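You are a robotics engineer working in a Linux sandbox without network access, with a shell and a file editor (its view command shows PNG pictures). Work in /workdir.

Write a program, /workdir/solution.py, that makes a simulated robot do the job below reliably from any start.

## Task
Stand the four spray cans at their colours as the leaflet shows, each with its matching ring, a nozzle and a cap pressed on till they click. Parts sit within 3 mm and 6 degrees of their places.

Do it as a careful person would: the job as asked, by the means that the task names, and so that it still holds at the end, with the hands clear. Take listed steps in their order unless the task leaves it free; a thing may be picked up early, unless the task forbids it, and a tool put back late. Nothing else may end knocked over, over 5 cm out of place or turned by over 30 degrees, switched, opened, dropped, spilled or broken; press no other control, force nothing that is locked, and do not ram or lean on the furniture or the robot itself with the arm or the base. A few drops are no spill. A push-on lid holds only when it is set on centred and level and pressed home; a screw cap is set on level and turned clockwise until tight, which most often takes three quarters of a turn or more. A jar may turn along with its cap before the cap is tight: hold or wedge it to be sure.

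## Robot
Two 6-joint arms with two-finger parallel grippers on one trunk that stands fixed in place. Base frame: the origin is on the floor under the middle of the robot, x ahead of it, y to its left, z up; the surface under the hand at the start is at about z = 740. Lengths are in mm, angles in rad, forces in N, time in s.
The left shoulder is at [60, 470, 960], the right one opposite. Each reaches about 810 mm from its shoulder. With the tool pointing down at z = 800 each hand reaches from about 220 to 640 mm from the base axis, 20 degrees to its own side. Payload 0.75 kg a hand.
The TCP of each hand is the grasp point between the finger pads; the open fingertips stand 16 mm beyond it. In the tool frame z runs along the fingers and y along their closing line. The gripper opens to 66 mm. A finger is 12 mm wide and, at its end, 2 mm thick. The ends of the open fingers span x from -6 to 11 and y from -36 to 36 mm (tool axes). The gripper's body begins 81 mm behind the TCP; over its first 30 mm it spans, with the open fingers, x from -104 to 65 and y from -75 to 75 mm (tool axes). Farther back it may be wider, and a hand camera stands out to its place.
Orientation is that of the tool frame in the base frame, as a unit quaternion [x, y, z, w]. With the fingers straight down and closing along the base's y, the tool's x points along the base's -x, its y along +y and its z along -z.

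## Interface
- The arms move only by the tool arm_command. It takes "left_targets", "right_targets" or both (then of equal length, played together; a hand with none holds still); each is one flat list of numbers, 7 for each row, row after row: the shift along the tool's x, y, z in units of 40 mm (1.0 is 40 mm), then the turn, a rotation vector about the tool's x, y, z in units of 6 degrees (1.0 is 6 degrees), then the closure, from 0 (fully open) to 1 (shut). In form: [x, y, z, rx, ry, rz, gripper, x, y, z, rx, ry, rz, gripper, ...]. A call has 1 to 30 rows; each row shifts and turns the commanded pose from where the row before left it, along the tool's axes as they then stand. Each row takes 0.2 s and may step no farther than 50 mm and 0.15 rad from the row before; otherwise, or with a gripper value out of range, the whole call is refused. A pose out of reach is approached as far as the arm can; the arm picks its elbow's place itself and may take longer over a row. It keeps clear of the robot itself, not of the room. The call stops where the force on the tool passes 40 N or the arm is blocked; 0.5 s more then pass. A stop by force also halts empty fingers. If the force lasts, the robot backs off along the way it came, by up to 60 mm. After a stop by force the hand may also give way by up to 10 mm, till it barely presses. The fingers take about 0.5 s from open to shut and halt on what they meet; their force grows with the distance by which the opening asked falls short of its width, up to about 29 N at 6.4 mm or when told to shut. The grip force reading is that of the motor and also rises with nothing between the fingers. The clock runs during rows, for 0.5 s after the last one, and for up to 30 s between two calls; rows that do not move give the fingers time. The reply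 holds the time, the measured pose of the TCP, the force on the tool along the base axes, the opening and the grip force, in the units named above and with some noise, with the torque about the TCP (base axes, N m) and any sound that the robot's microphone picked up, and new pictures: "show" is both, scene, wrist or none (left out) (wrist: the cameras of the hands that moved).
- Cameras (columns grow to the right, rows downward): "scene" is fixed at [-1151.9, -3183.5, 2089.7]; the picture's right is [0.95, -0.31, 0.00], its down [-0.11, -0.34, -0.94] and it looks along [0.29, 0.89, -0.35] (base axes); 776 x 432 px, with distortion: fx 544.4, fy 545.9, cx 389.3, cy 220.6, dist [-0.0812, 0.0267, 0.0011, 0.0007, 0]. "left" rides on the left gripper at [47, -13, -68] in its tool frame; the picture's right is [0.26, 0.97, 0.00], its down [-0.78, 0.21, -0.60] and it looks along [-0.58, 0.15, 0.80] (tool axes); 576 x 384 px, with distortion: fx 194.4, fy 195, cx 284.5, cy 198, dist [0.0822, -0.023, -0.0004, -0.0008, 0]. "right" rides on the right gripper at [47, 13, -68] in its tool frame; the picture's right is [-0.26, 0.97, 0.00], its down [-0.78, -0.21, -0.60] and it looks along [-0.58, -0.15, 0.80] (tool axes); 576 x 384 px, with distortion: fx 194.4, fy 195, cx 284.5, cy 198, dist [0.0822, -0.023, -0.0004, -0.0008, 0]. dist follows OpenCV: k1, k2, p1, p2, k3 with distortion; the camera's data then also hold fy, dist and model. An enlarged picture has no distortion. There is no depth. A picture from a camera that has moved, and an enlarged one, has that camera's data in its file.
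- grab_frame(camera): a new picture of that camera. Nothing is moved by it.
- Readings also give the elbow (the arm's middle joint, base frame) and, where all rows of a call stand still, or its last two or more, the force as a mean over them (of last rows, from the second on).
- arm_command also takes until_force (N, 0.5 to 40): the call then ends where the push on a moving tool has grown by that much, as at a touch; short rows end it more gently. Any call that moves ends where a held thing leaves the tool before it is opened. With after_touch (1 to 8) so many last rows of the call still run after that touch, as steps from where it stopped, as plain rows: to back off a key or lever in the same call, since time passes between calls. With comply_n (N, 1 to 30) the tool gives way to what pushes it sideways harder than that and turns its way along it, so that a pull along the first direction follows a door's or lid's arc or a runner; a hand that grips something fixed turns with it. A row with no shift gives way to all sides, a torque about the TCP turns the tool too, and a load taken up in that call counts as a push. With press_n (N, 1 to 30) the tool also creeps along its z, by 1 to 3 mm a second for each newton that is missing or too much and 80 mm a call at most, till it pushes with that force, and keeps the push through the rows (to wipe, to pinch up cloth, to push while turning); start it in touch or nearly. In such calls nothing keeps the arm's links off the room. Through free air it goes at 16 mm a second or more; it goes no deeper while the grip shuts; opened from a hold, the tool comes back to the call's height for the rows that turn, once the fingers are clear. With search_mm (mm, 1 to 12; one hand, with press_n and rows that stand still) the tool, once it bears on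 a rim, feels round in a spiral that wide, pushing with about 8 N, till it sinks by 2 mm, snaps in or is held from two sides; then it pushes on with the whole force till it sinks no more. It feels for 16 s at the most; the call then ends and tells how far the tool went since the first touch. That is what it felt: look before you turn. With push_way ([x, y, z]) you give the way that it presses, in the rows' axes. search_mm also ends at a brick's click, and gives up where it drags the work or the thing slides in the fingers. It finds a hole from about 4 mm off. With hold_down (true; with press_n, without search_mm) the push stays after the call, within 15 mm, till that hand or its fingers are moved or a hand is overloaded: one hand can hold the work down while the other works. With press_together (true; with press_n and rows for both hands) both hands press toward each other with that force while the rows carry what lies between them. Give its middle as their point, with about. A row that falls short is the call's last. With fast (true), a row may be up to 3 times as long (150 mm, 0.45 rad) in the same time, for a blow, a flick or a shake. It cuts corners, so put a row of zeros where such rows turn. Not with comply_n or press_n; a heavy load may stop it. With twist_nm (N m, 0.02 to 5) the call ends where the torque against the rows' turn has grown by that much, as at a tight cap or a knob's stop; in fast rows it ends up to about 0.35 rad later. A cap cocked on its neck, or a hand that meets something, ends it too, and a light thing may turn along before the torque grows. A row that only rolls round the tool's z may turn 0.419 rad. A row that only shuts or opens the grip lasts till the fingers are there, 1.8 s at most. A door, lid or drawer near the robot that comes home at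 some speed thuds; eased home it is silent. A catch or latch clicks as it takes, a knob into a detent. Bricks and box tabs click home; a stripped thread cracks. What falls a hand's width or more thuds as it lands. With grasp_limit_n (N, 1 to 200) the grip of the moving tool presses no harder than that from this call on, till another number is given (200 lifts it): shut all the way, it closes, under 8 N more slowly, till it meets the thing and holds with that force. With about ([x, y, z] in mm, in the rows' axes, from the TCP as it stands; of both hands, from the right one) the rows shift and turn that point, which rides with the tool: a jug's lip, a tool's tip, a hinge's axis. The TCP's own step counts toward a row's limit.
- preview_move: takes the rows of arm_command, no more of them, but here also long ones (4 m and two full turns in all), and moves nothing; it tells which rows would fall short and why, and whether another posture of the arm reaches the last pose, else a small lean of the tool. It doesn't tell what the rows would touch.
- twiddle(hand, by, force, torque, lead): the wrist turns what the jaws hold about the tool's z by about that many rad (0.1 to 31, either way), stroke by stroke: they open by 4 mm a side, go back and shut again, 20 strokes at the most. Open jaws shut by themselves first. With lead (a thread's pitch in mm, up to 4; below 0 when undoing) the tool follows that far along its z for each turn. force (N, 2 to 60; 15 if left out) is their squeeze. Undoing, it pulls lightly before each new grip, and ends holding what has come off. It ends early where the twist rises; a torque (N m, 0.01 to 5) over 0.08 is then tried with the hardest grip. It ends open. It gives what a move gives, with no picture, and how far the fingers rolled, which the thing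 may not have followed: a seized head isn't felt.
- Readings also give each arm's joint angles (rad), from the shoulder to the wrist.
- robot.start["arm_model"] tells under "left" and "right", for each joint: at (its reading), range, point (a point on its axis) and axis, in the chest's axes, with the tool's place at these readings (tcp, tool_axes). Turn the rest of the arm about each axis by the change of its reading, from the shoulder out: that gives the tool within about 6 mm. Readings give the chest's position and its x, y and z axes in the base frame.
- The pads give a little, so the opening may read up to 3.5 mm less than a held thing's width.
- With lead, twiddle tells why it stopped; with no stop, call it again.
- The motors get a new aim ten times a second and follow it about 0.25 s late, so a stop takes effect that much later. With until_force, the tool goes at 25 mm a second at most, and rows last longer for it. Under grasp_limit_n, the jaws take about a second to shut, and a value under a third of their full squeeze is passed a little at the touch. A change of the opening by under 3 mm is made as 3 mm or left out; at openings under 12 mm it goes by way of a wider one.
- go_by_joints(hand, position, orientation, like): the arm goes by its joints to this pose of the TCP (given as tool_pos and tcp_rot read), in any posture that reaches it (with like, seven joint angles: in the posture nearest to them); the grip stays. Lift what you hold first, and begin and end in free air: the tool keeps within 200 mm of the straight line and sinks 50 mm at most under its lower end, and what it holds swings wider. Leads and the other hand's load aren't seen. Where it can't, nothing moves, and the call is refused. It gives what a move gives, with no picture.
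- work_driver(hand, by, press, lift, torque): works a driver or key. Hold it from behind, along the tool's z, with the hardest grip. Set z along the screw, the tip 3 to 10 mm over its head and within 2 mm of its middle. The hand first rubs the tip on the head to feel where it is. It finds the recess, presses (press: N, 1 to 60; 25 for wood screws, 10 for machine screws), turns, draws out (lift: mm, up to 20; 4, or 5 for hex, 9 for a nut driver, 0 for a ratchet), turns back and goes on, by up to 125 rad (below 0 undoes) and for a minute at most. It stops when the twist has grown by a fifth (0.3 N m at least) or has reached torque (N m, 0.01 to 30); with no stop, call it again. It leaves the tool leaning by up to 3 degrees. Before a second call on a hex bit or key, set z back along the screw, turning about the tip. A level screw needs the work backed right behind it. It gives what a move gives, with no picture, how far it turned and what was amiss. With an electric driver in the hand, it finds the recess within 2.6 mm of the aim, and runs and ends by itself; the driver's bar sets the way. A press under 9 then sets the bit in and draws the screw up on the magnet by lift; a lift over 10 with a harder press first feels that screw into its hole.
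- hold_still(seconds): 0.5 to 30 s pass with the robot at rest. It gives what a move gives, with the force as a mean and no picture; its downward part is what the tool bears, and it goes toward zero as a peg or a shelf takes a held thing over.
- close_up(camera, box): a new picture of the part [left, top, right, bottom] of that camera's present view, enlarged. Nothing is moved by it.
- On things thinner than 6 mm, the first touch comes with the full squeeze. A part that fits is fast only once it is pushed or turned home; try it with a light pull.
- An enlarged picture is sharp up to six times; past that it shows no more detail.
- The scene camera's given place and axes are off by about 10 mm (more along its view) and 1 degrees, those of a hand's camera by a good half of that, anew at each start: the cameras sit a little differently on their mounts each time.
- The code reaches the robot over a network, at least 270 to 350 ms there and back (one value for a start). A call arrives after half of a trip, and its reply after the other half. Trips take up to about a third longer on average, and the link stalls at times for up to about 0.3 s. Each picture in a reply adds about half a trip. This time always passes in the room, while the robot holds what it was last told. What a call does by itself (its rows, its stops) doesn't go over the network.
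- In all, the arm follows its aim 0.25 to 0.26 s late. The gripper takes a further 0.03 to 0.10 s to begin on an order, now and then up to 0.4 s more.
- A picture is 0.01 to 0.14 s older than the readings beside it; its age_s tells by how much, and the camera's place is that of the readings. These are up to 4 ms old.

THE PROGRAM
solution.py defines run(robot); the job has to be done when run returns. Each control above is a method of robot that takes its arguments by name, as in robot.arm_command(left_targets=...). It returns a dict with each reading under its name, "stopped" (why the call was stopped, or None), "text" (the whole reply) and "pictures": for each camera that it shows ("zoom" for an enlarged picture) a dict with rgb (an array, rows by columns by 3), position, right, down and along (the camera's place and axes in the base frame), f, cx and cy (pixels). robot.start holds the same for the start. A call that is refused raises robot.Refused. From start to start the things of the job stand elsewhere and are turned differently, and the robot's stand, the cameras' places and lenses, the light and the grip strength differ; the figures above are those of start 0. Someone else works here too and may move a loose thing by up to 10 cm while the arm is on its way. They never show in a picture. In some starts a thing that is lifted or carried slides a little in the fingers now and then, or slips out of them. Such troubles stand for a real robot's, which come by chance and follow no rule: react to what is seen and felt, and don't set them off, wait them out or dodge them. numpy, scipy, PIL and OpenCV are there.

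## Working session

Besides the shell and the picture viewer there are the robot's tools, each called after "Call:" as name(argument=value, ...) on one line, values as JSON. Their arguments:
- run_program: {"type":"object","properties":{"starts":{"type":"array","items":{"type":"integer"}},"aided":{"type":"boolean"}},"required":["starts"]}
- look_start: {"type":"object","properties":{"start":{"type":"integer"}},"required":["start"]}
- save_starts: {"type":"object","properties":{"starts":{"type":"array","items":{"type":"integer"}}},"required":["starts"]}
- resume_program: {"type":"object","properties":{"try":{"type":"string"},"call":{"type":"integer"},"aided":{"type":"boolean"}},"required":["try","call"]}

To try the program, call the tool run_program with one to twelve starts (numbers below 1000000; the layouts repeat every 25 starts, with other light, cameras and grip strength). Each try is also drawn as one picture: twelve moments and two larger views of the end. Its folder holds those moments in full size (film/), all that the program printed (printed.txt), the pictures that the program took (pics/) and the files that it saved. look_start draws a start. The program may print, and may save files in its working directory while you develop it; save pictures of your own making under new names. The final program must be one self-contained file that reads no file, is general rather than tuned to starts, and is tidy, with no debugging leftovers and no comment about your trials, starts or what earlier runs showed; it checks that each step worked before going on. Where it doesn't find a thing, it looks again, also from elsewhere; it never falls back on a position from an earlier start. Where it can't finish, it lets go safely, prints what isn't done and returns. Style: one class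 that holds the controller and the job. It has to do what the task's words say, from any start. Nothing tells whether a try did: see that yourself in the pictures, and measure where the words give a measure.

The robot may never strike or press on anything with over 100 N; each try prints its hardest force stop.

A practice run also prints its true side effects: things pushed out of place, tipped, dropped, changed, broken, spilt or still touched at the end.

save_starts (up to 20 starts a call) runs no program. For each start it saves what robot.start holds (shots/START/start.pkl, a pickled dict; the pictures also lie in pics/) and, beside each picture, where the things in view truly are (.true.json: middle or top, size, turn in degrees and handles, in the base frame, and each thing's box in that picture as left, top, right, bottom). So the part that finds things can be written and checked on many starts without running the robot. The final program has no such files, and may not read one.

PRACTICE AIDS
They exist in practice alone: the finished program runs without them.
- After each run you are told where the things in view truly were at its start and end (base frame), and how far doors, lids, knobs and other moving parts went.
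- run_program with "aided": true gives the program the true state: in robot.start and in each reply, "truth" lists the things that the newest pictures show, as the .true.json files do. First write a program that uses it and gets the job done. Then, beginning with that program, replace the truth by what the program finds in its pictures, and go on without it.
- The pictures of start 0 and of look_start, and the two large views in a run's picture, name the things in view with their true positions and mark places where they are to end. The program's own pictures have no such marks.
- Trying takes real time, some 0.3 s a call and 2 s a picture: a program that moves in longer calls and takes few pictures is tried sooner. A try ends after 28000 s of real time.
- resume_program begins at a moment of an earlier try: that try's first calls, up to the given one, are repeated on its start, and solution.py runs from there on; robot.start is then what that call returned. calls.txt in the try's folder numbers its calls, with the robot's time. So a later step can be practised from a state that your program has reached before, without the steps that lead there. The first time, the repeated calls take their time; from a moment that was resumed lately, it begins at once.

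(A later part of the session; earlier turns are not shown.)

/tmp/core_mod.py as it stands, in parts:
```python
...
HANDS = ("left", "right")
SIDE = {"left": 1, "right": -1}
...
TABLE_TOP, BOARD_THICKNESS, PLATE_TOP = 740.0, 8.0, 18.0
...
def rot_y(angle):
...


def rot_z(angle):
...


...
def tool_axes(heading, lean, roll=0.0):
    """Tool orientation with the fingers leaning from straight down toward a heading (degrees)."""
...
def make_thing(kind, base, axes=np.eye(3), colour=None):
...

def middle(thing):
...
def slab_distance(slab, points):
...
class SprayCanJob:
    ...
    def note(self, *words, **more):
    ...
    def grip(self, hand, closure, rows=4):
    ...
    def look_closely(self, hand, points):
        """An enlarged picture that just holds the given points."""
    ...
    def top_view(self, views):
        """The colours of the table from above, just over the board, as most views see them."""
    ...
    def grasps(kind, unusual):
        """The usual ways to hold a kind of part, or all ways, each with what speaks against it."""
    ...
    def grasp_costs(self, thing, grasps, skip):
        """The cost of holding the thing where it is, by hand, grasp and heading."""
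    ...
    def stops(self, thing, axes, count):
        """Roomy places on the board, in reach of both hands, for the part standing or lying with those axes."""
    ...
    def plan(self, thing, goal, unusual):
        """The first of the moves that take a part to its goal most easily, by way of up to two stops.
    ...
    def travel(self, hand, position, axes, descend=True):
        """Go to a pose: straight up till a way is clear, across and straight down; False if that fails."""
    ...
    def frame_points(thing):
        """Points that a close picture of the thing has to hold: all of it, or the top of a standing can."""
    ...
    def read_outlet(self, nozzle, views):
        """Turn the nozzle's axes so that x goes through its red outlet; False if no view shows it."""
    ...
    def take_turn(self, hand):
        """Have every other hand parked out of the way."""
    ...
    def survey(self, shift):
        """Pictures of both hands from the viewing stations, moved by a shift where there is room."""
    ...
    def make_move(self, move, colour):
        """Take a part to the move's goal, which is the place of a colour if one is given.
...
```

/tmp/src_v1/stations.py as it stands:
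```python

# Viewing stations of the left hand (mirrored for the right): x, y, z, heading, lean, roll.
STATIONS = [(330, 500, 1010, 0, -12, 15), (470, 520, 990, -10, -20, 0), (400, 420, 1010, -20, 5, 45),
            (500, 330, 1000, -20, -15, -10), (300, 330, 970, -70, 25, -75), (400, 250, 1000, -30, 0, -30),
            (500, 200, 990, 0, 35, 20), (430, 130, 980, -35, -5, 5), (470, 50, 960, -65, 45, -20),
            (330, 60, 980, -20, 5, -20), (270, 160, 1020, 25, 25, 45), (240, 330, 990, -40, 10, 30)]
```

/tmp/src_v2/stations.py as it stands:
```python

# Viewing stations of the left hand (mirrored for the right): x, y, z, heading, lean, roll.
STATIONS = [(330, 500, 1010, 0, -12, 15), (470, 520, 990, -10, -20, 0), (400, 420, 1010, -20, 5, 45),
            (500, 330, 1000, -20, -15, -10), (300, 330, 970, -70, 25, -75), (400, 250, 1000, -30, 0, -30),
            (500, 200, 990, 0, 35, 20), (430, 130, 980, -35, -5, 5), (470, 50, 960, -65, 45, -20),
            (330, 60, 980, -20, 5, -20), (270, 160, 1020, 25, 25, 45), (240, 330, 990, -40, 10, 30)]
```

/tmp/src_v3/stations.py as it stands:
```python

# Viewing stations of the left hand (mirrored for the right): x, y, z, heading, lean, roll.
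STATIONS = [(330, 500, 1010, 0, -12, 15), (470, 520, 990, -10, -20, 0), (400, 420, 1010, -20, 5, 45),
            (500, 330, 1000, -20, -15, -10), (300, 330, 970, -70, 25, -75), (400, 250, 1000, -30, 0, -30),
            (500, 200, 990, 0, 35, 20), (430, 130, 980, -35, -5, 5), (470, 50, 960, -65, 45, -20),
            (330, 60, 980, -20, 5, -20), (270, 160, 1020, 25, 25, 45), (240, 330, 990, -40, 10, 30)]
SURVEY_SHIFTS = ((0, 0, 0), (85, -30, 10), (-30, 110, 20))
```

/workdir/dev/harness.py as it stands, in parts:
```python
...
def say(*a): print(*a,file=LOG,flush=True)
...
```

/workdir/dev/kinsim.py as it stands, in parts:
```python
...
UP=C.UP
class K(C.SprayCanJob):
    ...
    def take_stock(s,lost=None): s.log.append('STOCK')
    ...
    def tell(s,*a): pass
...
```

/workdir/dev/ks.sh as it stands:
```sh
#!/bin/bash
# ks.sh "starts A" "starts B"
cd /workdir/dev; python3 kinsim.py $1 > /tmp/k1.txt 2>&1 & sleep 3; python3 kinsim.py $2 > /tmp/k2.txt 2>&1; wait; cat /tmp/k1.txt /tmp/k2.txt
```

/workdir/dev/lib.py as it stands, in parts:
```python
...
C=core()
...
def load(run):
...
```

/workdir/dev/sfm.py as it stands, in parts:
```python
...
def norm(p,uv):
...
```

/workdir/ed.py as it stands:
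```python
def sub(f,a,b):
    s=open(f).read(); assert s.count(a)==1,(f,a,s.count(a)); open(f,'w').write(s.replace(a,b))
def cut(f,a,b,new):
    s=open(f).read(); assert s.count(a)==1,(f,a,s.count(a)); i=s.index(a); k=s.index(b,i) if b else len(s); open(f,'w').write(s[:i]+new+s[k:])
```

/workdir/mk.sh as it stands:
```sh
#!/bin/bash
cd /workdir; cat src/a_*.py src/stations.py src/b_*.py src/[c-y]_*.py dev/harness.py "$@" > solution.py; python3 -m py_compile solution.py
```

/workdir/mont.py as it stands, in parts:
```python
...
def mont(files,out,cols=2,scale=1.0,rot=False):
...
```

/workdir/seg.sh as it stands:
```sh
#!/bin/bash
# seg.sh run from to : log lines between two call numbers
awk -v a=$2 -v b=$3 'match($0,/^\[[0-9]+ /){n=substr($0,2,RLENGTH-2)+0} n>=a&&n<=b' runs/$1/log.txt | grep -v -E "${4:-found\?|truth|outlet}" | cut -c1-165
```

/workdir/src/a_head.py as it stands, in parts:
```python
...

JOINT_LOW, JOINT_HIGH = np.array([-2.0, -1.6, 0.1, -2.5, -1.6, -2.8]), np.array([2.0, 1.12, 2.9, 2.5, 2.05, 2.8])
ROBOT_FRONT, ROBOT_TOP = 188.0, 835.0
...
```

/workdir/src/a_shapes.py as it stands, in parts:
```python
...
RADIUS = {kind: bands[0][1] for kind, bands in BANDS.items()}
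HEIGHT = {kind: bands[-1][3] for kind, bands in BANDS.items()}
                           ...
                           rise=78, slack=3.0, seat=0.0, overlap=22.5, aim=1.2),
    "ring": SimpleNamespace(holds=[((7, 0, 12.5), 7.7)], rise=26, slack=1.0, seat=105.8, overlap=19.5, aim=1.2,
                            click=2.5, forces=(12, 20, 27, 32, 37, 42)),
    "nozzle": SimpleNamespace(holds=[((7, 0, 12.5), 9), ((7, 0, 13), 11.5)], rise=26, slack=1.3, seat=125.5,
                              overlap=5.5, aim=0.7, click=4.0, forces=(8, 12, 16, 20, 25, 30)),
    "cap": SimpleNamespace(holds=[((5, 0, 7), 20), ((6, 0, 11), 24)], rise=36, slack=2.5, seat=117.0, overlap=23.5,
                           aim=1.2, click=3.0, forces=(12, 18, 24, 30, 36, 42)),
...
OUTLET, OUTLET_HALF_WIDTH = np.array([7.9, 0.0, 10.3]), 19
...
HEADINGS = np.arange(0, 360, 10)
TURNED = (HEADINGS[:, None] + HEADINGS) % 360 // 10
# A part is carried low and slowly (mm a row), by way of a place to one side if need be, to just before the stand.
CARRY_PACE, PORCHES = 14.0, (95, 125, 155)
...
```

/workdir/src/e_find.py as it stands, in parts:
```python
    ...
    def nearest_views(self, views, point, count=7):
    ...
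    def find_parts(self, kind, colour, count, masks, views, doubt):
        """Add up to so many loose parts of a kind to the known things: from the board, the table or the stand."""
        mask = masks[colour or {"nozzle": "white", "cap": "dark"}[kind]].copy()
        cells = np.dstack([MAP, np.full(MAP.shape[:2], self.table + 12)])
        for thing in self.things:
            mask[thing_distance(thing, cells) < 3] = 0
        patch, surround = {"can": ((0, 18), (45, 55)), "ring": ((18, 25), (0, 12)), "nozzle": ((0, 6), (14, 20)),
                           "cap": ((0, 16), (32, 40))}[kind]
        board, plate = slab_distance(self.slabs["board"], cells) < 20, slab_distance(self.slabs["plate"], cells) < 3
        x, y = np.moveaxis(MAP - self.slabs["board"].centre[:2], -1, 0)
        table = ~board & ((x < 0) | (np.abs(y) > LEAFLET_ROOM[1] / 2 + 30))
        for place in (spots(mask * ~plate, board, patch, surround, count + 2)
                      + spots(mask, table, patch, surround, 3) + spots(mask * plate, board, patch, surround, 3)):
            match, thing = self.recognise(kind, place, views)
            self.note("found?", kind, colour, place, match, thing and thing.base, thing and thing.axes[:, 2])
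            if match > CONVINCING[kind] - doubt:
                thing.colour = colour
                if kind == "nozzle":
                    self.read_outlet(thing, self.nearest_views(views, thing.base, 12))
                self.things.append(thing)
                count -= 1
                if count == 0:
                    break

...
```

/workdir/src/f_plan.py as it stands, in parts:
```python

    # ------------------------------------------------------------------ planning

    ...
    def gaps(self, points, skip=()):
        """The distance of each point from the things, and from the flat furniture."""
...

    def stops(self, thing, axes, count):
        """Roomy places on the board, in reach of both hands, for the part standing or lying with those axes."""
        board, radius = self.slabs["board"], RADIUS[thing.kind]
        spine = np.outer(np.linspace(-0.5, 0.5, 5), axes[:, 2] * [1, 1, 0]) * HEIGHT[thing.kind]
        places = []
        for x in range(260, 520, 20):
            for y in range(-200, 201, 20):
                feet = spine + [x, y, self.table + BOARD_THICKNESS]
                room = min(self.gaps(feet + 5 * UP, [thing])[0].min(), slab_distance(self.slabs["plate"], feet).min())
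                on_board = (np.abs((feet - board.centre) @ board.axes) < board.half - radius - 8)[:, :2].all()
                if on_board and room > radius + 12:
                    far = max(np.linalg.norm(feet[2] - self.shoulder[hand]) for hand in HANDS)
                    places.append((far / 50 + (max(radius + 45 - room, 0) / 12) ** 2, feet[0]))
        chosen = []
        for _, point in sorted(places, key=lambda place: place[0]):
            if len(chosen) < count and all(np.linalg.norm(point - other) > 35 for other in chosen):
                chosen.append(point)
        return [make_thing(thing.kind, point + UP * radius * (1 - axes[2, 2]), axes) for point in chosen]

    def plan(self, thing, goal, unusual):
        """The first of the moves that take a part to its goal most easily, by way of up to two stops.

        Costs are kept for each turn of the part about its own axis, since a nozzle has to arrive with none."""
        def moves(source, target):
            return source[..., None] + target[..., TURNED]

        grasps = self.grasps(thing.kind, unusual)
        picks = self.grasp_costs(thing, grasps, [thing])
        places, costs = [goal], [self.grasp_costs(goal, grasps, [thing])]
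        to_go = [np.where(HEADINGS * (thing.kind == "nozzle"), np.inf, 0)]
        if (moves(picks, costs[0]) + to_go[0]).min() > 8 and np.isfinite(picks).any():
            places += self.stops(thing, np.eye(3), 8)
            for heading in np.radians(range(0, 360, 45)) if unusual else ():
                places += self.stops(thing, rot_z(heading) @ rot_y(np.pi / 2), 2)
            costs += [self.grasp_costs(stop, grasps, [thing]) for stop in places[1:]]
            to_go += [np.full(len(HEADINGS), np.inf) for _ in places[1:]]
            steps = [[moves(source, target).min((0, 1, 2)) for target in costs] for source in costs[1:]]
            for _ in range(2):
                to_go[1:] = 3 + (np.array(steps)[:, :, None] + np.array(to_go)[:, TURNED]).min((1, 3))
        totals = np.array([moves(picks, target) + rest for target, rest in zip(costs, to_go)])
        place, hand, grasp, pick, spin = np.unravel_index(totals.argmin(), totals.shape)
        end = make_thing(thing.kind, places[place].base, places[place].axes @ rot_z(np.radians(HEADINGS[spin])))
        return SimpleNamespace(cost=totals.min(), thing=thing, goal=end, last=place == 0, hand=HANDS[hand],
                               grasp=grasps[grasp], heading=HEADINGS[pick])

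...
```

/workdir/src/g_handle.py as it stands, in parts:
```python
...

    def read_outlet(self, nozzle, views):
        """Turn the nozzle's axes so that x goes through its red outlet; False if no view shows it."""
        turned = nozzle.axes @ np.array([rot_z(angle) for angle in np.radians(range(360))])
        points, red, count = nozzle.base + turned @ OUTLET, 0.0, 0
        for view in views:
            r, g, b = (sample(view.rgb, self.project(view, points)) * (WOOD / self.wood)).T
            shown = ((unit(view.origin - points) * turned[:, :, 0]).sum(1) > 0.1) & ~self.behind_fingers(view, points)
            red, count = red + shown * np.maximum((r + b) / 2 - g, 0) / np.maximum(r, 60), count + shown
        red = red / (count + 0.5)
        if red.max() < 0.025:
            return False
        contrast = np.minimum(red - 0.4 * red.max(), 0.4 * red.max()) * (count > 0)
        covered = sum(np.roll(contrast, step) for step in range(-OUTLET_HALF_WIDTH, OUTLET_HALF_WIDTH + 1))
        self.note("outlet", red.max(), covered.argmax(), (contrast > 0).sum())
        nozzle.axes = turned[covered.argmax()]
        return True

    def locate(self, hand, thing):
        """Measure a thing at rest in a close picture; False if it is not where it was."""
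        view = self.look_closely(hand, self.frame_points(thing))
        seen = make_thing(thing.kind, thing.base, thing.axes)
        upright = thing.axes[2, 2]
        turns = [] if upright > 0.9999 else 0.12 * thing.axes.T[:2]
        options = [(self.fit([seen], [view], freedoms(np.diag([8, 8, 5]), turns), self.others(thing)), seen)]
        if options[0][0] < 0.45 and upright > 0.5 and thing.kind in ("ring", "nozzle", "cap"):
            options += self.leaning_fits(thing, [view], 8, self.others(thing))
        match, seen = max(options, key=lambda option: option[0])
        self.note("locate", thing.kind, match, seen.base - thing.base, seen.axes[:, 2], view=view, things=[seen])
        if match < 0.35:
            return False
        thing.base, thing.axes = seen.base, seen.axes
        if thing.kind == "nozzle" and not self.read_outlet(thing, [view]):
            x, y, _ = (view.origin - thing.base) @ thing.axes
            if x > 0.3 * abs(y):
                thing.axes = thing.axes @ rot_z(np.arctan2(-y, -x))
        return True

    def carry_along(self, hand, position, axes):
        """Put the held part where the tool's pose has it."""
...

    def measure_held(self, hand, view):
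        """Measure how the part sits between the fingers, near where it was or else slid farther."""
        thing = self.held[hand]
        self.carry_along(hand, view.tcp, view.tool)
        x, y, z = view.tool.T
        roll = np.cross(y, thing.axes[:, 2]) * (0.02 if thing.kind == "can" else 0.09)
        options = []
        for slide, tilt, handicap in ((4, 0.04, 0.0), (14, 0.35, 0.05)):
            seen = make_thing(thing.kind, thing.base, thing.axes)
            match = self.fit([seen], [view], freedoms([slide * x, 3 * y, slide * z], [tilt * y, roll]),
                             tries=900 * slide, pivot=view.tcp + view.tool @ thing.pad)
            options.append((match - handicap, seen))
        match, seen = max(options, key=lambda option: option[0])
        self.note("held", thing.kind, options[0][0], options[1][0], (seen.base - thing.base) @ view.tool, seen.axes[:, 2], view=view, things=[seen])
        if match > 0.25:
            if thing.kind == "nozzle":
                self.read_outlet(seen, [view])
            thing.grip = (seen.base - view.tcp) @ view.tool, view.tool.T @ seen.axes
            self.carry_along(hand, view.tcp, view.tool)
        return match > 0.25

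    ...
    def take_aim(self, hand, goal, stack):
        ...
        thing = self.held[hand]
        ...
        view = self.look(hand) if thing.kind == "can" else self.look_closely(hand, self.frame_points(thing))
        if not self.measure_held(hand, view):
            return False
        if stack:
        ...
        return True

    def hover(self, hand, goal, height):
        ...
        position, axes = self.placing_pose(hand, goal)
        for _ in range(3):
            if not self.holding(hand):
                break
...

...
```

```bash
cd /workdir/dev; cat > t28.py <<'E'
from lib import *
from types import SimpleNamespace as NS
import re
def wrap(a): return (a+180)%360-180
R=[]
for run in sys.argv[1:]:
    j,V,d=load(run); j.top_view(V[:24])
    got={}
    j.note=lambda *a,**k: got.update(a=a)
    log=open(f'/workdir/runs/{run}/log.txt').read()
    for what,n in re.findall(r'(locate|held) nozzle .* v(\d+)',log):
        v=V[int(n)]; nxt=V[min(int(n)+1,len(V)-1)]
        t=min([t for t in nxt.things if t.kind=='nozzle'],key=lambda t:np.linalg.norm((t.base-v.tcp)))
        t=NS(**t.__dict__)
        if what=='held':
            if not hasattr(t,'grip'): continue
            t.base,t.axes=v.tcp+v.tool@t.grip[0],v.tool@t.grip[1]
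        elif hasattr(t,'grip') and np.linalg.norm(t.base-v.tcp)<22: continue
        tr=[x for x in v.truth if 'nozzle' in x['name']]
        if not tr: continue
        tr=min(tr,key=lambda x:np.linalg.norm(x['centre']-C.middle(t)))
        if np.linalg.norm(tr['centre']-C.middle(t))>12 or tr['tilt']>20: continue
        got.clear(); ok=j.read_outlet(t,[v])
        e1=wrap(np.degrees(np.arctan2(t.axes[1,0],t.axes[0,0]))-tr['yaw']+90)
        c=v.origin-t.base; face=wrap(np.degrees(np.arctan2(c[1],c[0]))-tr['yaw']+90)
        a=got.get('a',(0,0,0,0))
        R.append((what,abs(face),np.degrees(np.arctan2(c[2],np.hypot(*c[:2]))),a[1],a[3],e1 if ok else np.nan,run))
for w in ('locate','held'):
    print(w,'off-angle/elev/red/width/err')
    print(' | '.join('%.0f %.0f %.2f %d %.0f'%r[1:6] for r in sorted(R) if r[0]==w))
E
python3 t28.py 021_start6 021_start15 021_start14 021_start3 018_start10 018_start13
```

```text
locate off-angle/elev/red/width/err
8 -10 0.00 0 nan | 33 34 0.00 0 nan | 41 58 0.24 39 0 | 41 24 0.00 0 nan | 48 28 0.00 0 nan | 62 30 0.03 3 161 | 89 46 0.00 0 nan | 105 32 0.19 7 -14 | 141 64 0.00 0 nan | 153 68 0.00 0 nan | 167 65 0.00 0 nan | 172 46 0.00 0 nan | 174 64 0.00 0 nan
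held off-angle/elev/red/width/err
1 24 0.27 37 -1 | 1 36 0.27 37 1 | 4 23 0.27 38 -1 | 5 34 0.27 37 -1 | 7 26 0.27 37 -1 | 7 21 0.26 38 -1 | 9 49 0.28 37 -0 | 9 41 0.28 38 -1 | 20 55 0.27 39 -1 | 22 47 0.28 39 -1 | 22 47 0.28 39 -1 | 23 21 0.27 41 -2 | 23 26 0.26 39 1 | 24 38 0.28 40 -1 | 24 35 0.27 40 2 | 25 21 0.28 41 -2 | 26 17 0.29 42 -3 | 40 56 0.28 41 -1 | 45 17 0.28 43 0 | 92 53 0.25 3 4 | 108 26 0.03 22 -11 | 110 26 0.00 0 nan | 119 38 0.00 0 nan | 139 50 0.00 0 nan | 146 57 0.00 0 nan | 153 63 0.16 5 -123 | 154 62 0.25 5 -122 | 156 64 0.11 5 -123 | 175 59 0.03 8 -95 | 176 58 0.03 3 -94 | 176 59 0.00 0 nan | 177 59 0.00 0 nan
```

```bash
cd /workdir; ./seg.sh 021_start14 96 260 'found\?|outlet|lower|hover' | cut -c1-150 | head -44; grep -E "reach" runs/021_start{6,15}/log.txt | cut -c1-230
```

```text
[103 t189] delivered True 
   truth green spray can [598.0, 17.0, 823.0] tilt 0 yaw -39.0
[104 t189] locate can 0.7 [-0.88 -0.65  0.67] [0. 0. 1.] v34
[104 t189] seated [-0.88 -0.65  0.67] 
[104 t189] PLAN can blue 10.48 left 80 56 0 0 [480.98 476.81 764.16] [ 400.   -140.    746.15] [0. 0. 1.] False 
[109 t200] locate can 0.63 [-0.65 -1.19  0.21] [-0.05  1.    0.02] v35
[111 t205] at part [-0.02  0.17 -0.34] 
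[112 t207] gripped 50.8 
[113 t210] pick held 
   ! 114 arm_command ['stopped in row 5 (left hand): the held thing left the tool; the commanded pose is now the measured one']
   ! STOPPED 114 arm_command stopped in row 5 (left hand): the held thing left the tool; the commanded pose is now the measured one
   ! NOT HOLDING 114 left 0.0 [474.3  557.51 838.76]
   ! NOT HOLDING 115 left 0.0 [474.2  557.51 838.85]
[115 t217] delivered False 
   truth blue spray can [440.0, 540.0, 766.0] tilt 90 yaw 2.0
[181 t299] stand [0.47, -0.0, 0.47] 
   ODD blue spray can [440.0, 540.0, 766.0] tilt 90 found 90
[181 t299] missing [] 
[181 t299] PLAN can blue 10.26 left 80 56 0 0 [444.17 473.4  765.41] [ 400.   -140.    746.15] [0. 0. 1.] False 
[186 t337] locate can 0.65 [-0.37 -0.67 -1.12] [-0.04  1.    0.02] v66
[188 t343] at part [-0.46 -0.54  0.52] 
[189 t345] gripped 50.2 
[190 t347] pick held 
   ! 191 arm_command ['stopped in row 3 (left hand): the held thing left the tool; the commanded pose is now the measured one']
   ! STOPPED 191 arm_command stopped in row 3 (left hand): the held thing left the tool; the commanded pose is now the measured one
   ! NOT HOLDING 191 left 0.0 [438.15 554.48 823.85]
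   ! NOT HOLDING 192 left 0.0 [438.35 554.48 823.85]
[192 t351] delivered False 
   truth blue spray can [439.0, 540.0, 766.0] tilt 90 yaw 3.0
[259 t435] stand [0.48, -0.0, 0.48] 
   ODD blue spray can [439.0, 540.0, 766.0] tilt 90 found 90
[259 t435] missing [] 
[259 t435] PLAN can blue 10.24 left 80 56 0 0 [444.26 473.66 765.65] [ 400.   -140.    746.15] [0. 0. 1.] False 
runs/021_start6/log.txt:   ! 584 arm_command ['left hand out of reach, approached as far as the arm can: row 1 (row 1: joint 6 at its end (1 is at the shoulder); short by 1.0 mm and 0.052 rad)']
runs/021_start6/log.txt:   ! 586 arm_command ['left hand out of reach, approached as far as the arm can: row 1 (row 1: joint 6 at its end (1 is at the shoulder); short by 6.0 mm and 0.052 rad)']
runs/021_start15/log.txt:   ! 537 arm_command ['right hand out of reach, approached as far as the arm can: row 5 (row 5: joint 6 at its end (1 is at the shoulder); short by 2.0 mm and 0.052 rad)']
runs/021_start15/log.txt:   ! 539 arm_command ['right hand out of reach, approached as far as the arm can: row 1 (row 1: joint 6 at its end (1 is at the shoulder); short by 5.0 mm and 0.052 rad)']
```

```bash
cd /workdir; python3 - <<'E'
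from ed import *
sub('src/a_head.py','-1.6, -2.8]), np.array([2.0, 1.12, 2.9, 2.5, 2.05, 2.8])','-1.6, -2.65]), np.array([2.0, 1.12, 2.9, 2.5, 2.05, 2.65])')
sub('src/f_plan.py','''        to_go = [np.where(HEADINGS * (thing.kind == "nozzle"), np.inf, 0)]
''','''        to_go = [np.zeros(len(HEADINGS))]
        if thing.kind == "nozzle":
            to_go[0][1:] = np.inf
            costs[0] += OUTLET_HIDDEN
''')
sub('src/f_plan.py','Costs are kept for each turn of the part about its own axis, since a nozzle has to arrive with none.','Costs are kept for each turn of the part about its own axis: a nozzle has to arrive with none, and with\n        its outlet in sight of the hand\'s camera.')
sub('src/a_shapes.py','# A part is carried low','OUTLET_HIDDEN = np.where(np.abs(HEADINGS - 180) > 60, np.inf, (np.maximum(np.abs(HEADINGS - 180) - 30, 0) / 20) ** 2)\n# A part is carried low')
cut('src/g_handle.py','    def read_outlet','        turned = nozzle.axes','''    def read_outlet(self, nozzle, views, redness, width):
        """Turn the nozzle's axes so that x goes through its outlet; False unless that shows so red and so wide."""
''')
cut('src/g_handle.py','        if red.max() < 0.025:','        nozzle.axes = turned','''        contrast = np.minimum(red - 0.4 * red.max(), 0.4 * red.max()) * (count > 0)
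        covered = sum(np.roll(contrast, step) for step in range(-OUTLET_HALF_WIDTH, OUTLET_HALF_WIDTH + 1))
        self.note("outlet", red.max(), covered.argmax(), (contrast > 0).sum())
        if red.max() < redness or (contrast > 0).sum() < width:
            return False
''')
sub('src/g_handle.py','self.read_outlet(thing, [view]):','self.read_outlet(thing, [view], 0.1, 15):')
sub('src/e_find.py','self.nearest_views(views, thing.base, 12))','self.nearest_views(views, thing.base, 12), 0.025, 12)')
cut('src/g_handle.py','        if match > 0.25:\n','    # -------','''        if match < 0.25 or with_outlet and not self.read_outlet(seen, [view], 0.12, 27):
            return False
        thing.grip = (seen.base - view.tcp) @ view.tool, view.tool.T @ seen.axes
        self.carry_along(hand, view.tcp, view.tool)
        return True

''')
sub('src/g_handle.py','def measure_held(self, hand, view):','def measure_held(self, hand, view, with_outlet):')
sub('src/g_handle.py','self.measure_held(hand, view):','self.measure_held(hand, view, stack and thing.kind == "nozzle"):')
E
cd dev; ./ks.sh "6 15 21 4" "7 10 14 3" | grep -v "len, high" | sed -E 's/(can|rin|cap)[>0-9]+\([0-9]+\)(\^[0-9]+)? //g'
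```

```text
6 noz44(16) noz44(12) noz15(9) noz5(9) bad 0 80s
15 noz>15(16) noz25(7) noz15(10) noz5(11) noz5(11) ~ ~ bad 0 62s
21 noz>5(16) noz25(8) noz5(15) noz5(13) noz5(10) bad 0 78s
4 noz>5(15) noz25(7) noz>5(15) noz15(7) noz5(8) noz5(7) ~ ~ bad 0 69s
7 ~ ~ ~ ~ noz50(16) ~ ~ noz50(11) noz44(11) noz38(9) bad 0 103s
10 ~ ~ ~ ~ noz>15(21) noz50(12) noz44(10) noz44(10) noz32(9) bad 0 99s
14 noz>15(20) noz50(11) noz50(11) noz44(10) noz32(9) bad 0 89s
3 ~ ~ ~ ~ ~ ~ ~ ~ noz50(12) noz>5(18) noz44(10) noz44(10) noz32(9) ~ ~ ~ ~ bad 0 89s
```

```bash
cd /workdir; python3 - <<'E'
from ed import *
sub('src/a_shapes.py','holds=[((7, 0, 12.5), 7.7)]','holds=[((7, 0, 12.5), 7.7), ((7, 0, 12.5), 3.2)]')
sub('src/a_shapes.py','((7, 0, 13), 11.5)]','((7, 0, 13), 11.5), ((7, 0, 13), 6)]')
sub('src/a_shapes.py','((6, 0, 11), 24)]','((6, 0, 11), 24), ((6, 0, 11), 10)]')
E
cat > dev/e8.py <<'E'
def flip(j,t,axes):
    goal=j.stops(t,np.eye(3),1)[0]
    goal.axes=axes
    goal.base=goal.base+UP*(HEIGHT[t.kind] if axes[2,2]<-.5 else RADIUS[t.kind])
    for _ in range(4):
        m=j.plan(t,goal,True); j.last_moved=t
        say('FLIP',t.kind,m.cost,m.hand,m.grasp.height,m.grasp.lean,m.heading,m.goal.base,m.goal.axes[:,2],m.last)
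        if not np.isfinite(m.cost): return
        ok=j.make_move(m,None); say('  ok',ok)
        if not ok or m.last: break
    h=m.hand
    for lean,hd in ((5,0),(30,-50),(40,-20)):
        ax=tool_axes(SIDE[h]*hd,lean)
        j.travel(h,middle(t)+34*UP-ax@[7,0,12],ax); v=j.look_closely(h,j.frame_points(t)); j.note('odd '+t.kind,view=v,things=[])
        j.tell(t.kind)
OUTLET_HIDDEN=OUTLET_HIDDEN*0; OUTLET_HIDDEN[:]=0
def experiment(j):
    j.take_stock()
    for kind in ('ring','nozzle','cap'):
        L=sorted([t for t in j.things if t.kind==kind],key=lambda t:abs(t.base[1]))
        flip(j,L[0],rot_y(np.pi))
        if kind!='ring': flip(j,L[1],rot_z(1.)@rot_y(np.pi/2))
    j.survey(np.zeros(3)); j.take_turn(None)
E
cat > dev/t29.py <<'E'
from kinsim import *
C.OUTLET_HIDDEN[:]=0
j=K(int(sys.argv[1]))
for kind in ('ring','nozzle','cap'):
    t=sorted([t for t in j.things if t.kind==kind],key=lambda t:abs(t.base[1]))[0]
    goal=j.stops(t,np.eye(3),1)[0]; goal.axes=C.rot_y(np.pi); goal.base=goal.base+UP*C.HEIGHT[kind]
    for _ in range(4):
        t0=time.time(); m=j.plan(t,goal,True); print(kind,m.cost,m.hand,m.grasp.height,m.grasp.lean,m.heading,m.goal.base,m.goal.axes[:,2],m.last,round(time.time()-t0))
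        if not np.isfinite(m.cost): break
        t.base,t.axes=m.goal.base,m.goal.axes
        if m.last: break
E
cd dev; python3 t29.py 9
```

```text
ring inf left 7.7 5 0 [400.  180.  759.2] [ 0.  0. -1.] True 10
nozzle inf left 9 5 0 [280.  -20.  762.9] [ 0.  0. -1.] True 17
cap 17.304559307210447 right 24 50 180 [ 390.61 -190.61  766.6 ] [-0.71  0.71  0.  ] False 13
cap 8.90396403992333 right 10 140 180 [ 380. -180.  778.] [ 0.  0. -1.] True 13
```

```bash
cd /workdir/dev; cat > t30.py <<'E'
from kinsim import *
j=K(9)
def show(t,tag):
    G=j.grasps(t.kind,True); c=j.grasp_costs(t,G,[t0])
    print(tag,t.base,t.axes[:,2],' '.join('%g/%d:%.0f'%(g.height,g.lean,c[:,i].min()) for i,g in enumerate(G) if np.isfinite(c[:,i].min()) and g.lean>30))
for kind in ('ring','nozzle'):
    t0=sorted([t for t in j.things if t.kind==kind],key=lambda t:abs(t.base[1]))[0]
    show(t0,'src')
    for p in ([400,-180],[300,-120],[300,60]):
        show(C.make_thing(kind,np.r_[p,748+C.HEIGHT[kind]],C.rot_y(np.pi)),'down')
    for h in range(0,360,90):
        for s in j.stops(t0,C.rot_z(np.radians(h))@C.rot_y(np.pi/2),2): show(s,'lying')
E
python3 t30.py
```

```text
src [385.   -8.  748.4] [0. 0. 1.] 7.7/32:4 7.7/38:5 7.7/44:5 3.2/32:8
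down [ 400.  -180.   759.2] [ 0.  0. -1.] 3.2/140:8
down [ 300.  -120.   759.2] [ 0.  0. -1.] 3.2/140:8
down [300.   60.  759.2] [ 0.  0. -1.] 3.2/140:10
lying [374.4   0.  773.9] [1. 0. 0.] 7.7/62:9 7.7/70:6 7.7/80:4 7.7/90:3 7.7/105:3 7.7/120:3 7.7/132:3 7.7/140:3 3.2/62:9 3.2/70:6 3.2/80:5 3.2/90:4 3.2/105:4 3.2/120:4 3.2/132:4 3.2/140:4
lying [414.4 180.  773.9] [1. 0. 0.] 
lying [420.  174.4 773.9] [0. 1. 0.] 3.2/132:12
lying [360.   -5.6 773.9] [0. 1. 0.] 7.7/62:10 7.7/70:8 7.7/80:6 7.7/90:3 7.7/105:2 7.7/120:2 7.7/132:3 7.7/140:4 3.2/62:9 3.2/70:8 3.2/80:6 3.2/90:4 3.2/105:3 3.2/120:3 3.2/132:4 3.2/140:5
lying [385.6  -0.  773.9] [-1.  0.  0.] 7.7/56:5 7.7/62:2 7.7/70:2 7.7/80:3 7.7/90:3 7.7/105:5 7.7/120:9 3.2/56:4 3.2/62:3 3.2/70:3 3.2/80:4 3.2/90:4 3.2/105:6 3.2/120:10
lying [425.6 180.  773.9] [-1.  0.  0.] 
lying [420.  185.6 773.9] [-0. -1.  0.] 7.7/56:8
lying [360.    5.6 773.9] [-0. -1.  0.] 7.7/44:4 7.7/50:2 7.7/56:2 7.7/62:2 7.7/70:3 7.7/80:3 7.7/90:4 7.7/105:2 7.7/120:2 7.7/132:7 7.7/140:9 3.2/44:5 3.2/50:3 3.2/56:3 3.2/62:3 3.2/70:3 3.2/80:4 3.2/90:4 3.2/105:3 3.2/120:3 3.2/132:8 3.2/140:11
src [308.   -20.   747.55] [0. 0. 1.] 9/32:4 9/38:4 9/44:5 11.5/32:3 11.5/38:4 11.5/44:4 11.5/50:7 6/32:7 6/38:7 6/44:7
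down [ 400.  -180.   762.9] [ 0.  0. -1.] 9/140:9 6/140:7
down [ 300.  -120.   762.9] [ 0.  0. -1.] 9/140:9 6/140:8
down [300.   60.  762.9] [ 0.  0. -1.] 6/140:9
lying [292.55 -20.   755.5 ] [1. 0. 0.] 9/62:8 9/70:7 9/80:6 9/90:5 9/105:6 11.5/62:9 11.5/70:7 11.5/80:6 11.5/90:6 11.5/105:6 6/62:9 6/70:7 6/80:6 6/90:6 6/105:6
lying [ 352.55 -180.    755.5 ] [1. 0. 0.] 9/62:6 9/70:6 9/80:6 9/90:5 9/105:6 9/120:7 9/132:7 11.5/62:7 11.5/70:6 11.5/80:6 11.5/90:6 11.5/105:6 11.5/120:7 11.5/132:8 6/62:7 6/70:6 6/80:6 6/90:6 6/105:6 6/120:7 6/132:8
lying [280.   -27.45 755.5 ] [0. 1. 0.] 9/80:6 9/90:5 9/105:5 9/120:7 9/132:7 11.5/80:7 11.5/90:6 11.5/105:6 11.5/120:7 11.5/132:8 6/80:6 6/90:6 6/105:6 6/120:7 6/132:8
lying [320.   -27.45 755.5 ] [0. 1. 0.] 9/80:6 9/90:5 9/105:5 9/120:6 9/132:7 11.5/80:7 11.5/90:6 11.5/105:6 11.5/120:7 11.5/132:8 6/80:7 6/90:6 6/105:6 6/120:7 6/132:8
lying [307.45 -20.   755.5 ] [-1.  0.  0.] 9/90:5 9/105:6 9/120:8 9/132:12 11.5/90:6 11.5/105:7 11.5/120:9 11.5/132:12 6/90:6 6/105:7 6/120:9 6/132:13
lying [ 367.45 -180.    755.5 ] [-1.  0.  0.] 9/70:6 9/80:6 9/90:6 9/105:6 9/120:7 9/132:10 11.5/70:7 11.5/80:7 11.5/90:6 11.5/105:7 11.5/120:8 11.5/132:10 6/70:7 6/80:7 6/90:6 6/105:7 6/120:8 6/132:11
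lying [280.   -12.55 755.5 ] [-0. -1.  0.] 9/50:7 9/56:7 9/62:7 9/70:7 9/80:6 9/90:5 9/105:5 9/120:6 11.5/50:8 11.5/56:8 11.5/62:8 11.5/70:7 11.5/80:7 11.5/90:6 11.5/105:6 11.5/120:7 6/50:8 6/56:8 6/62:8 6/70:7 6/80:7 6/90:6 6/105:6 6/120:7
lying [320.   -12.55 755.5 ] [-0. -1.  0.] 9/50:7 9/56:7 9/62:7 9/70:7 9/80:6 9/90:6 9/105:5 9/120:6 11.5/50:7 11.5/56:8 11.5/62:7 11.5/70:7 11.5/80:7 11.5/90:7 11.5/105:6 11.5/120:7 6/50:7 6/56:8 6/62:7 6/70:7 6/80:7 6/90:7 6/105:6 6/120:7
```

```bash
cd /workdir; python3 - <<'E'
from ed import *
cut('src/f_plan.py','    def stops(','    def plan(','''    def stops(self, thing, axes, counts):
        """Roomy places on the board for the part with those axes: so many for both hands, the left and the right."""
        board, radius = self.slabs["board"], RADIUS[thing.kind]
        spine = np.outer(np.linspace(-0.5, 0.5, 5), axes[:, 2] * [1, 1, 0]) * HEIGHT[thing.kind]
        places = []
        for x in range(260, 540, 20):
            for y in range(-380, 381, 20):
                feet = spine + [x, y, self.table + BOARD_THICKNESS]
                room = min(self.gaps(feet + 5 * UP, [thing])[0].min(), slab_distance(self.slabs["plate"], feet).min())
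                on_board = (np.abs((feet - board.centre) @ board.axes) < board.half - radius - 8)[:, :2].all()
                if on_board and room > radius + 12:
                    places.append((feet[0], (max(radius + 45 - room, 0) / 12) ** 2))
        chosen = []
        for hands, count in zip((HANDS, HANDS[:1], HANDS[1:]), counts):
            def cost(place):
                return place[1] + abs(max(np.linalg.norm(place[0] - self.shoulder[hand]) for hand in hands) - 450) / 50

            for _ in range(count):
                free = [place for place in places if all(np.linalg.norm(place[0] - other) > 35 for other in chosen)]
                chosen += [point for point, _ in sorted(free, key=cost)[:1]]
        return [make_thing(thing.kind, point + UP * radius * (1 - axes[2, 2]), axes) for point in chosen]

''')
sub('src/f_plan.py','self.stops(thing, np.eye(3), 8)','self.stops(thing, np.eye(3), (8, unusual, unusual))')
sub('src/f_plan.py','rot_y(np.pi / 2), 2)','rot_y(np.pi / 2), (1, 1, 1))')
sub('src/f_plan.py','for _ in range(2):\n                to_go','for _ in range(3):\n                to_go')
sub('src/f_plan.py','by way of up to two stops','by way of up to three stops')
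E
sed -i 's/np.eye(3),1)\[0\]/np.eye(3),(0,0,1))[0]/' dev/t29.py dev/e8.py; cd dev; python3 t29.py 9
```

```text
ring 24.833400311037913 right 7.7 44 180 [ 380.  -185.6  773.9] [0. 1. 0.] False 14
ring 12.31605774595535 right 3.2 140 180 [ 380.  -180.   759.2] [ 0.  0. -1.] True 13
nozzle 40.308437733051946 right 11.5 5 320 [ 400. -360.  748.] [0. 0. 1.] False 22
nozzle 32.5936001534239 right 9 50 90 [ 380.   -387.45  755.5 ] [0. 1. 0.] False 21
nozzle 17.826996730338013 right 6 140 100 [ 400.  -360.   762.9] [ 0.  0. -1.] True 20
cap 18.41077874113689 right 24 50 180 [ 450.61 -310.61  766.6 ] [-0.71  0.71  0.  ] False 21
cap 8.908736457631885 right 10 140 180 [ 420. -280.  778.] [ 0.  0. -1.] True 20
```

```bash
cd /workdir; ./mk.sh dev/e8.py
```

```text
(no output)
```

Call:
run_program(starts=[9,17], aided=true)

```text
start 9: the program ran to its end; ended at 641 s after 311 calls; force stops 0; side effects: none; picture: runs/022_start9/film.png
truly, at the start (base frame, mm): can stand middle [490.0, -50.0, 764.0], turned -90.0 degrees; red spray can middle [324.0, 155.0, 813.0], turned -115.0 degrees; yellow spray can middle [457.0, 272.0, 813.0], turned -97.0 degrees; green spray can middle [511.0, 165.0, 813.0], turned 120.0 degrees; blue spray can middle [326.0, 236.0, 813.0], turned 70.0 degrees; red colour ring middle [385.0, -91.0, 754.0], turned -90.0 degrees; white nozzle middle [308.0, 40.0, 755.0], turned -90.0 degrees; black safety cap middle [433.0, -293.0, 763.0], turned 52.0 degrees; yellow colour ring middle [385.0, 75.0, 754.0], turned -90.0 degrees; white nozzle middle [308.0, -20.0, 755.0], turned -90.0 degrees; black safety cap middle [455.0, -398.0, 763.0], turned -42.0 degrees; green colour ring middle [332.0, -253.0, 754.0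], turned 151.0 degrees; white nozzle middle [308.0, -80.0, 755.0], turned -90.0 degrees; black safety cap middle [542.0, -295.0, 763.0], turned -118.0 degrees; blue colour ring middle [385.0, -8.0, 754.0], turned -90.0 degrees; white nozzle middle [308.0, -140.0, 755.0], turned -90.0 degrees
truly, at the end (base frame, mm): can stand middle [490.0, -50.0, 764.0], turned -90.0 degrees; red spray can middle [324.0, 155.0, 813.0], turned -115.0 degrees; yellow spray can middle [457.0, 272.0, 813.0], turned -97.0 degrees; green spray can middle [511.0, 165.0, 813.0], turned 120.0 degrees; blue spray can middle [326.0, 236.0, 813.0], turned 70.0 degrees; red colour ring middle [385.0, -91.0, 754.0], turned -90.0 degrees; white nozzle middle [362.0, -173.0, 756.0], turned 149.0 degrees; black safety cap middle [418.0, -301.0, 763.0], turned 136.0 degrees; black safety cap middle [455.0, -398.0, 763.0], turned -42.0 degrees; green colour ring middle [332.0, -253.0, 754.0], turned 151.0 degrees; black safety cap middle [384.0, -368.0, 767.0], turned 147.0 degrees; white nozzle middle [308.0, -140.0, 755.0], turned -90.0 degrees; black safety cap middle [530.0, -469.0, 755.0], turned -130.0 degrees
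solution.py:1412: RuntimeWarning: invalid value encountered in multiply
  OUTLET_HIDDEN=OUTLET_HIDDEN*0; OUTLET_HIDDEN[:]=0
stacks {'red': 0, 'yellow': 0, 'green': 0, 'blue': 0} cpu 172

start 17: the program ran to its end; ended at 777 s after 359 calls; force stops 0; side effects: none; picture: runs/022_start17/film.png
truly, at the start (base frame, mm): can stand middle [540.0, -50.0, 764.0], turned -90.0 degrees; red spray can middle [513.0, 186.0, 813.0], turned 69.0 degrees; yellow spray can middle [578.0, 387.0, 805.0], turned -73.0 degrees; green spray can middle [611.0, 222.0, 813.0], turned -35.0 degrees; blue spray can middle [389.0, 453.0, 766.0], turned -1.0 degrees; red colour ring middle [435.0, -91.0, 754.0], turned -90.0 degrees; white nozzle middle [358.0, 40.0, 755.0], turned -90.0 degrees; black safety cap middle [407.0, -274.0, 763.0], turned 90.0 degrees; yellow colour ring middle [442.0, 107.0, 754.0], turned 101.0 degrees; white nozzle middle [385.0, -24.0, 755.0], turned 47.0 degrees; black safety cap middle [484.0, -381.0, 763.0], turned 95.0 degrees; green colour ring middle [435.0, -174.0, 754.0], turned -90.0 degrees; white nozzle middle [358.0, -62.0, 755.0], turned -120.0 degrees; black safety cap middle [532.0, -274.0, 763.0], turned -17.0 degrees; blue colour ring middle [435.0, -8.0, 754.0], turned -90.0 degrees; white nozzle middle [379.0, -138.0, 755.0], turned -1.0 degrees
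truly, at the end (base frame, mm): can stand middle [540.0, -50.0, 764.0], turned -90.0 degrees; red spray can middle [513.0, 186.0, 813.0], turned 69.0 degrees; yellow spray can middle [578.0, 387.0, 805.0], turned -73.0 degrees; green spray can middle [611.0, 222.0, 813.0], turned -35.0 degrees; blue spray can middle [389.0, 453.0, 766.0], turned -1.0 degrees; red colour ring middle [435.0, -91.0, 754.0], turned -90.0 degrees; white nozzle middle [364.0, -213.0, 756.0], turned 150.0 degrees; black safety cap middle [483.0, -313.0, 763.0], turned 91.0 degrees; black safety cap middle [484.0, -381.0, 763.0], turned 95.0 degrees; green colour ring middle [435.0, -174.0, 754.0], turned -90.0 degrees; black safety cap middle [509.0, -286.0, 767.0], turned -33.0 degrees; blue colour ring middle [400.0, -359.0, 754.0], turned -76.0 degrees; white nozzle middle [379.0, -138.0, 755.0], turned -1.0 degrees; black safety cap middle [540.0, -457.0, 759.0], turned 79.0 degrees
solution.py:1412: RuntimeWarning: invalid value encountered in multiply
  OUTLET_HIDDEN=OUTLET_HIDDEN*0; OUTLET_HIDDEN[:]=0
stacks {'red': 0, 'yellow': 0, 'green': 0, 'blue': 0} cpu 171
```

```bash
cd /workdir; for r in 022_start9 022_start17; do echo == $r; grep -E "FLIP|  ok|locate|held |STOPPED|thud|truth.*tilt (9|1[0-9][0-9]|[2-9][0-9])|Trace" runs/$r/log.txt | uniq | cut -c1-125 | grep -v "spray can" | head -62; done
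```

```text
== 022_start9
FLIP ring 20.8668800935302 right 7.7 44 0 [ 380.   -354.4   771.71] [-0. -1.  0.] False
[68 t114] locate ring 0.12 [10.4  -8.32  2.2 ] [0. 0. 1.] v30
  ok False
FLIP nozzle inf left 9 5 0 [ 360.   -180.    760.71] [ 0.  0. -1.] True
FLIP nozzle 23.900440014498095 right 11.5 15 250 [ 400.   -360.    745.81] [0. 0. 1.] False
[83 t171] locate nozzle 0.68 [-0.71  0.74  0.68] [0. 0. 1.] v34
[87 t180] pick held 
[97 t199] held nozzle 0.65 0.6 [-0.74 -0.48  0.06] [-0.    0.02  1.  ] v35
  ok True
FLIP nozzle 16.297223475931958 right 11.5 56 0 [ 360.   -180.    753.31] [0.54 0.84 0.  ] True
[109 t245] locate nozzle 0.75 [-0.41 -1.03  0.43] [0. 0. 1.] v36
[113 t254] pick held 
[123 t274] held nozzle 0.62 0.56 [-1.11 -0.59  2.19] [ 0.54  0.84 -0.  ] v37
   truth white nozzle [362.0, -173.0, 756.0] tilt 90 yaw 149.0
  ok True
   truth white nozzle [362.0, -173.0, 756.0] tilt 90 yaw 149.0
FLIP cap 18.15433952495524 right 20 50 30 [ 429.39 -289.39  764.41] [ 0.71 -0.71  0.  ] False
[144 t335] locate cap 0.75 [-0.44  0.98  0.91] [0. 0. 1.] v41
[155 t357] pick held 
[164 t374] held cap 0.72 0.59 [-1.66 -0.44  1.58] [ 0.7  -0.71 -0.  ] v42
   truth black safety cap [438.0, -299.0, 767.0] tilt 90 yaw 45.0
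  ok True
FLIP cap 8.986291002900547 right 10 140 30 [ 420.   -300.    775.81] [ 0.  0. -1.] True
[175 t414] locate cap 0.96 [2.92 1.08 0.96] [ 0.71 -0.7  -0.  ] v43
[180 t425] pick held 
[188 t441] held cap 1.01 0.89 [-0.75 -0.67  0.97] [ 0.03  0.02 -1.  ] v44
   truth black safety cap [418.0, -301.0, 763.0] tilt 180 yaw 136.0
  ok True
   truth black safety cap [418.0, -301.0, 763.0] tilt 180 yaw 136.0
FLIP cap 7.01350828473689 right 24 50 100 [ 380.   -380.    764.41] [0.54 0.84 0.  ] True
[212 t492] locate cap 0.75 [-1.5  -0.3   0.96] [0. 0. 1.] v48
[217 t502] pick held 
[225 t518] held cap 0.84 0.64 [-1.95 -0.24  1.68] [0.54 0.84 0.  ] v49
   truth black safety cap [418.0, -301.0, 763.0] tilt 180 yaw 136.0
   truth black safety cap [384.0, -368.0, 767.0] tilt 90 yaw 147.0
  ok True
   truth black safety cap [418.0, -301.0, 763.0] tilt 180 yaw 136.0
   truth black safety cap [384.0, -368.0, 767.0] tilt 90 yaw 147.0
   truth black safety cap [418.0, -301.0, 763.0] tilt 180 yaw 136.0
   truth black safety cap [384.0, -368.0, 767.0] tilt 90 yaw 147.0
   truth black safety cap [418.0, -301.0, 763.0] tilt 180 yaw 136.0
   truth black safety cap [384.0, -368.0, 767.0] tilt 90 yaw 147.0
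== 022_start17
FLIP ring 21.749060217685464 right 7.7 44 0 [ 383.96 -363.96  771.56] [-0.71  0.71  0.  ] False
[68 t119] locate ring 0.72 [-0.14  0.1   0.07] [0. 0. 1.] v30
[73 t130] pick held 
[84 t153] held ring 0.74 0.68 [-3.01  0.71 -1.09] [-0.72  0.69 -0.  ] v31
   truth blue colour ring [380.0, -360.0, 774.0] tilt 90 yaw 45.0
  ok True
FLIP ring 12.317880729008685 right 3.2 140 10 [ 400.   -360.    756.86] [ 0.  0. -1.] True
[96 t189] locate ring 0.62 [ 0.76 -0.69  0.72] [-0.7   0.71 -0.  ] v32
[100 t198] pick held 
[109 t216] held ring 0.64 0.59 [-1.87  0.98 -0.85] [ 0.   -0.01 -1.  ] v33
   truth blue colour ring [400.0, -359.0, 754.0] tilt 180 yaw -76.0
  ok True
   truth blue colour ring [400.0, -359.0, 754.0] tilt 180 yaw -76.0
FLIP nozzle 32.770907888979934 right 9 50 60 [ 334.73 -194.73  753.16] [ 0.71 -0.71  0.  ] False
  ok False
FLIP nozzle 22.042063132780587 left 11.5 5 210 [340.     0.   745.66] [0. 0. 1.] False
[148 t331] locate nozzle 0.81 [-0.09  0.52 -0.77] [0. 0. 1.] v40
[153 t342] pick held 
[159 t354] held nozzle 0.52 0.46 [ 0.69  0.52 -0.04] [0.   0.01 1.  ] v41
  ok True
FLIP nozzle 15.033128605374918 right 11.5 56 0 [ 360.   -220.    753.16] [0.54 0.84 0.  ] True
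[173 t406] locate nozzle 0.64 [ 0.36 -0.93  1.41] [0. 0. 1.] v42
[177 t415] pick held 
[187 t434] held nozzle 0.6 0.53 [-2.05  0.8  -1.91] [ 0.53  0.85 -0.01] v43
   truth white nozzle [364.0, -213.0, 756.0] tilt 90 yaw 150.0
  ok True
   truth white nozzle [364.0, -213.0, 756.0] tilt 90 yaw 150.0
FLIP cap 18.418833483935956 right 24 50 30 [ 425.   -280.    764.26] [1. 0. 0.] False
[211 t502] locate cap 0.13 [ 1.53 -3.49  5.1 ] [ 0.46 -0.28  0.84] v47
  ok False
FLIP cap 15.428607902938545 right 24 50 110 [340.    55.   764.26] [-0. -1.  0.] False
[228 t559] locate cap 0.6 [-0.82  0.15  1.02] [0. 0. 1.] v51
[232 t568] pick held 
[244 t593] held cap 0.61 0.56 [-1.83  0.62  0.02] [ 0.01 -1.    0.01] v52
   truth black safety cap [337.0, 43.0, 767.0] tilt 90 yaw 180.0
  ok True
FLIP cap 6.633290441506313 right 20 70 110 [ 500.   -300.    764.26] [0.54 0.84 0.  ] True
[257 t617] locate cap 0.72 [-0.07  2.28  0.56] [-0.   -1.    0.01] v53
[261 t626] pick held 
[271 t648] held cap 0.57 0.54 [ 0.15  0.3  -2.33] [0.53 0.85 0.01] v54
   truth black safety cap [509.0, -286.0, 767.0] tilt 90 yaw -33.0
  ok True
   truth black safety cap [509.0, -286.0, 767.0] tilt 90 yaw -33.0
```

```bash
cd /workdir/dev; python3 - <<'E'
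from lib import *
F=sorted(glob.glob('/workdir/runs/022_start9/fit_*odd*'))+sorted(glob.glob('/workdir/runs/022_start17/fit_*odd*'))
print([f[-22:] for f in F])
mont([cv2.imread(f) for f in F],'/tmp/m.png',6,.45)
E
```

```text
['start9/fit_031_odd.jpg', 'start9/fit_032_odd.jpg', 'start9/fit_033_odd.jpg', 'start9/fit_038_odd.jpg', 'start9/fit_039_odd.jpg', 'start9/fit_040_odd.jpg', 'start9/fit_045_odd.jpg', 'start9/fit_046_odd.jpg', 'start9/fit_047_odd.jpg', 'start9/fit_050_odd.jpg', 'start9/fit_051_odd.jpg', 'start9/fit_052_odd.jpg', 'tart17/fit_034_odd.jpg', 'tart17/fit_035_odd.jpg', 'tart17/fit_036_odd.jpg', 'tart17/fit_037_odd.jpg', 'tart17/fit_038_odd.jpg', 'tart17/fit_039_odd.jpg', 'tart17/fit_044_odd.jpg', 'tart17/fit_045_odd.jpg', 'tart17/fit_046_odd.jpg', 'tart17/fit_048_odd.jpg', 'tart17/fit_049_odd.jpg', 'tart17/fit_050_odd.jpg', 'tart17/fit_055_odd.jpg', 'tart17/fit_056_odd.jpg', 'tart17/fit_057_odd.jpg']
```

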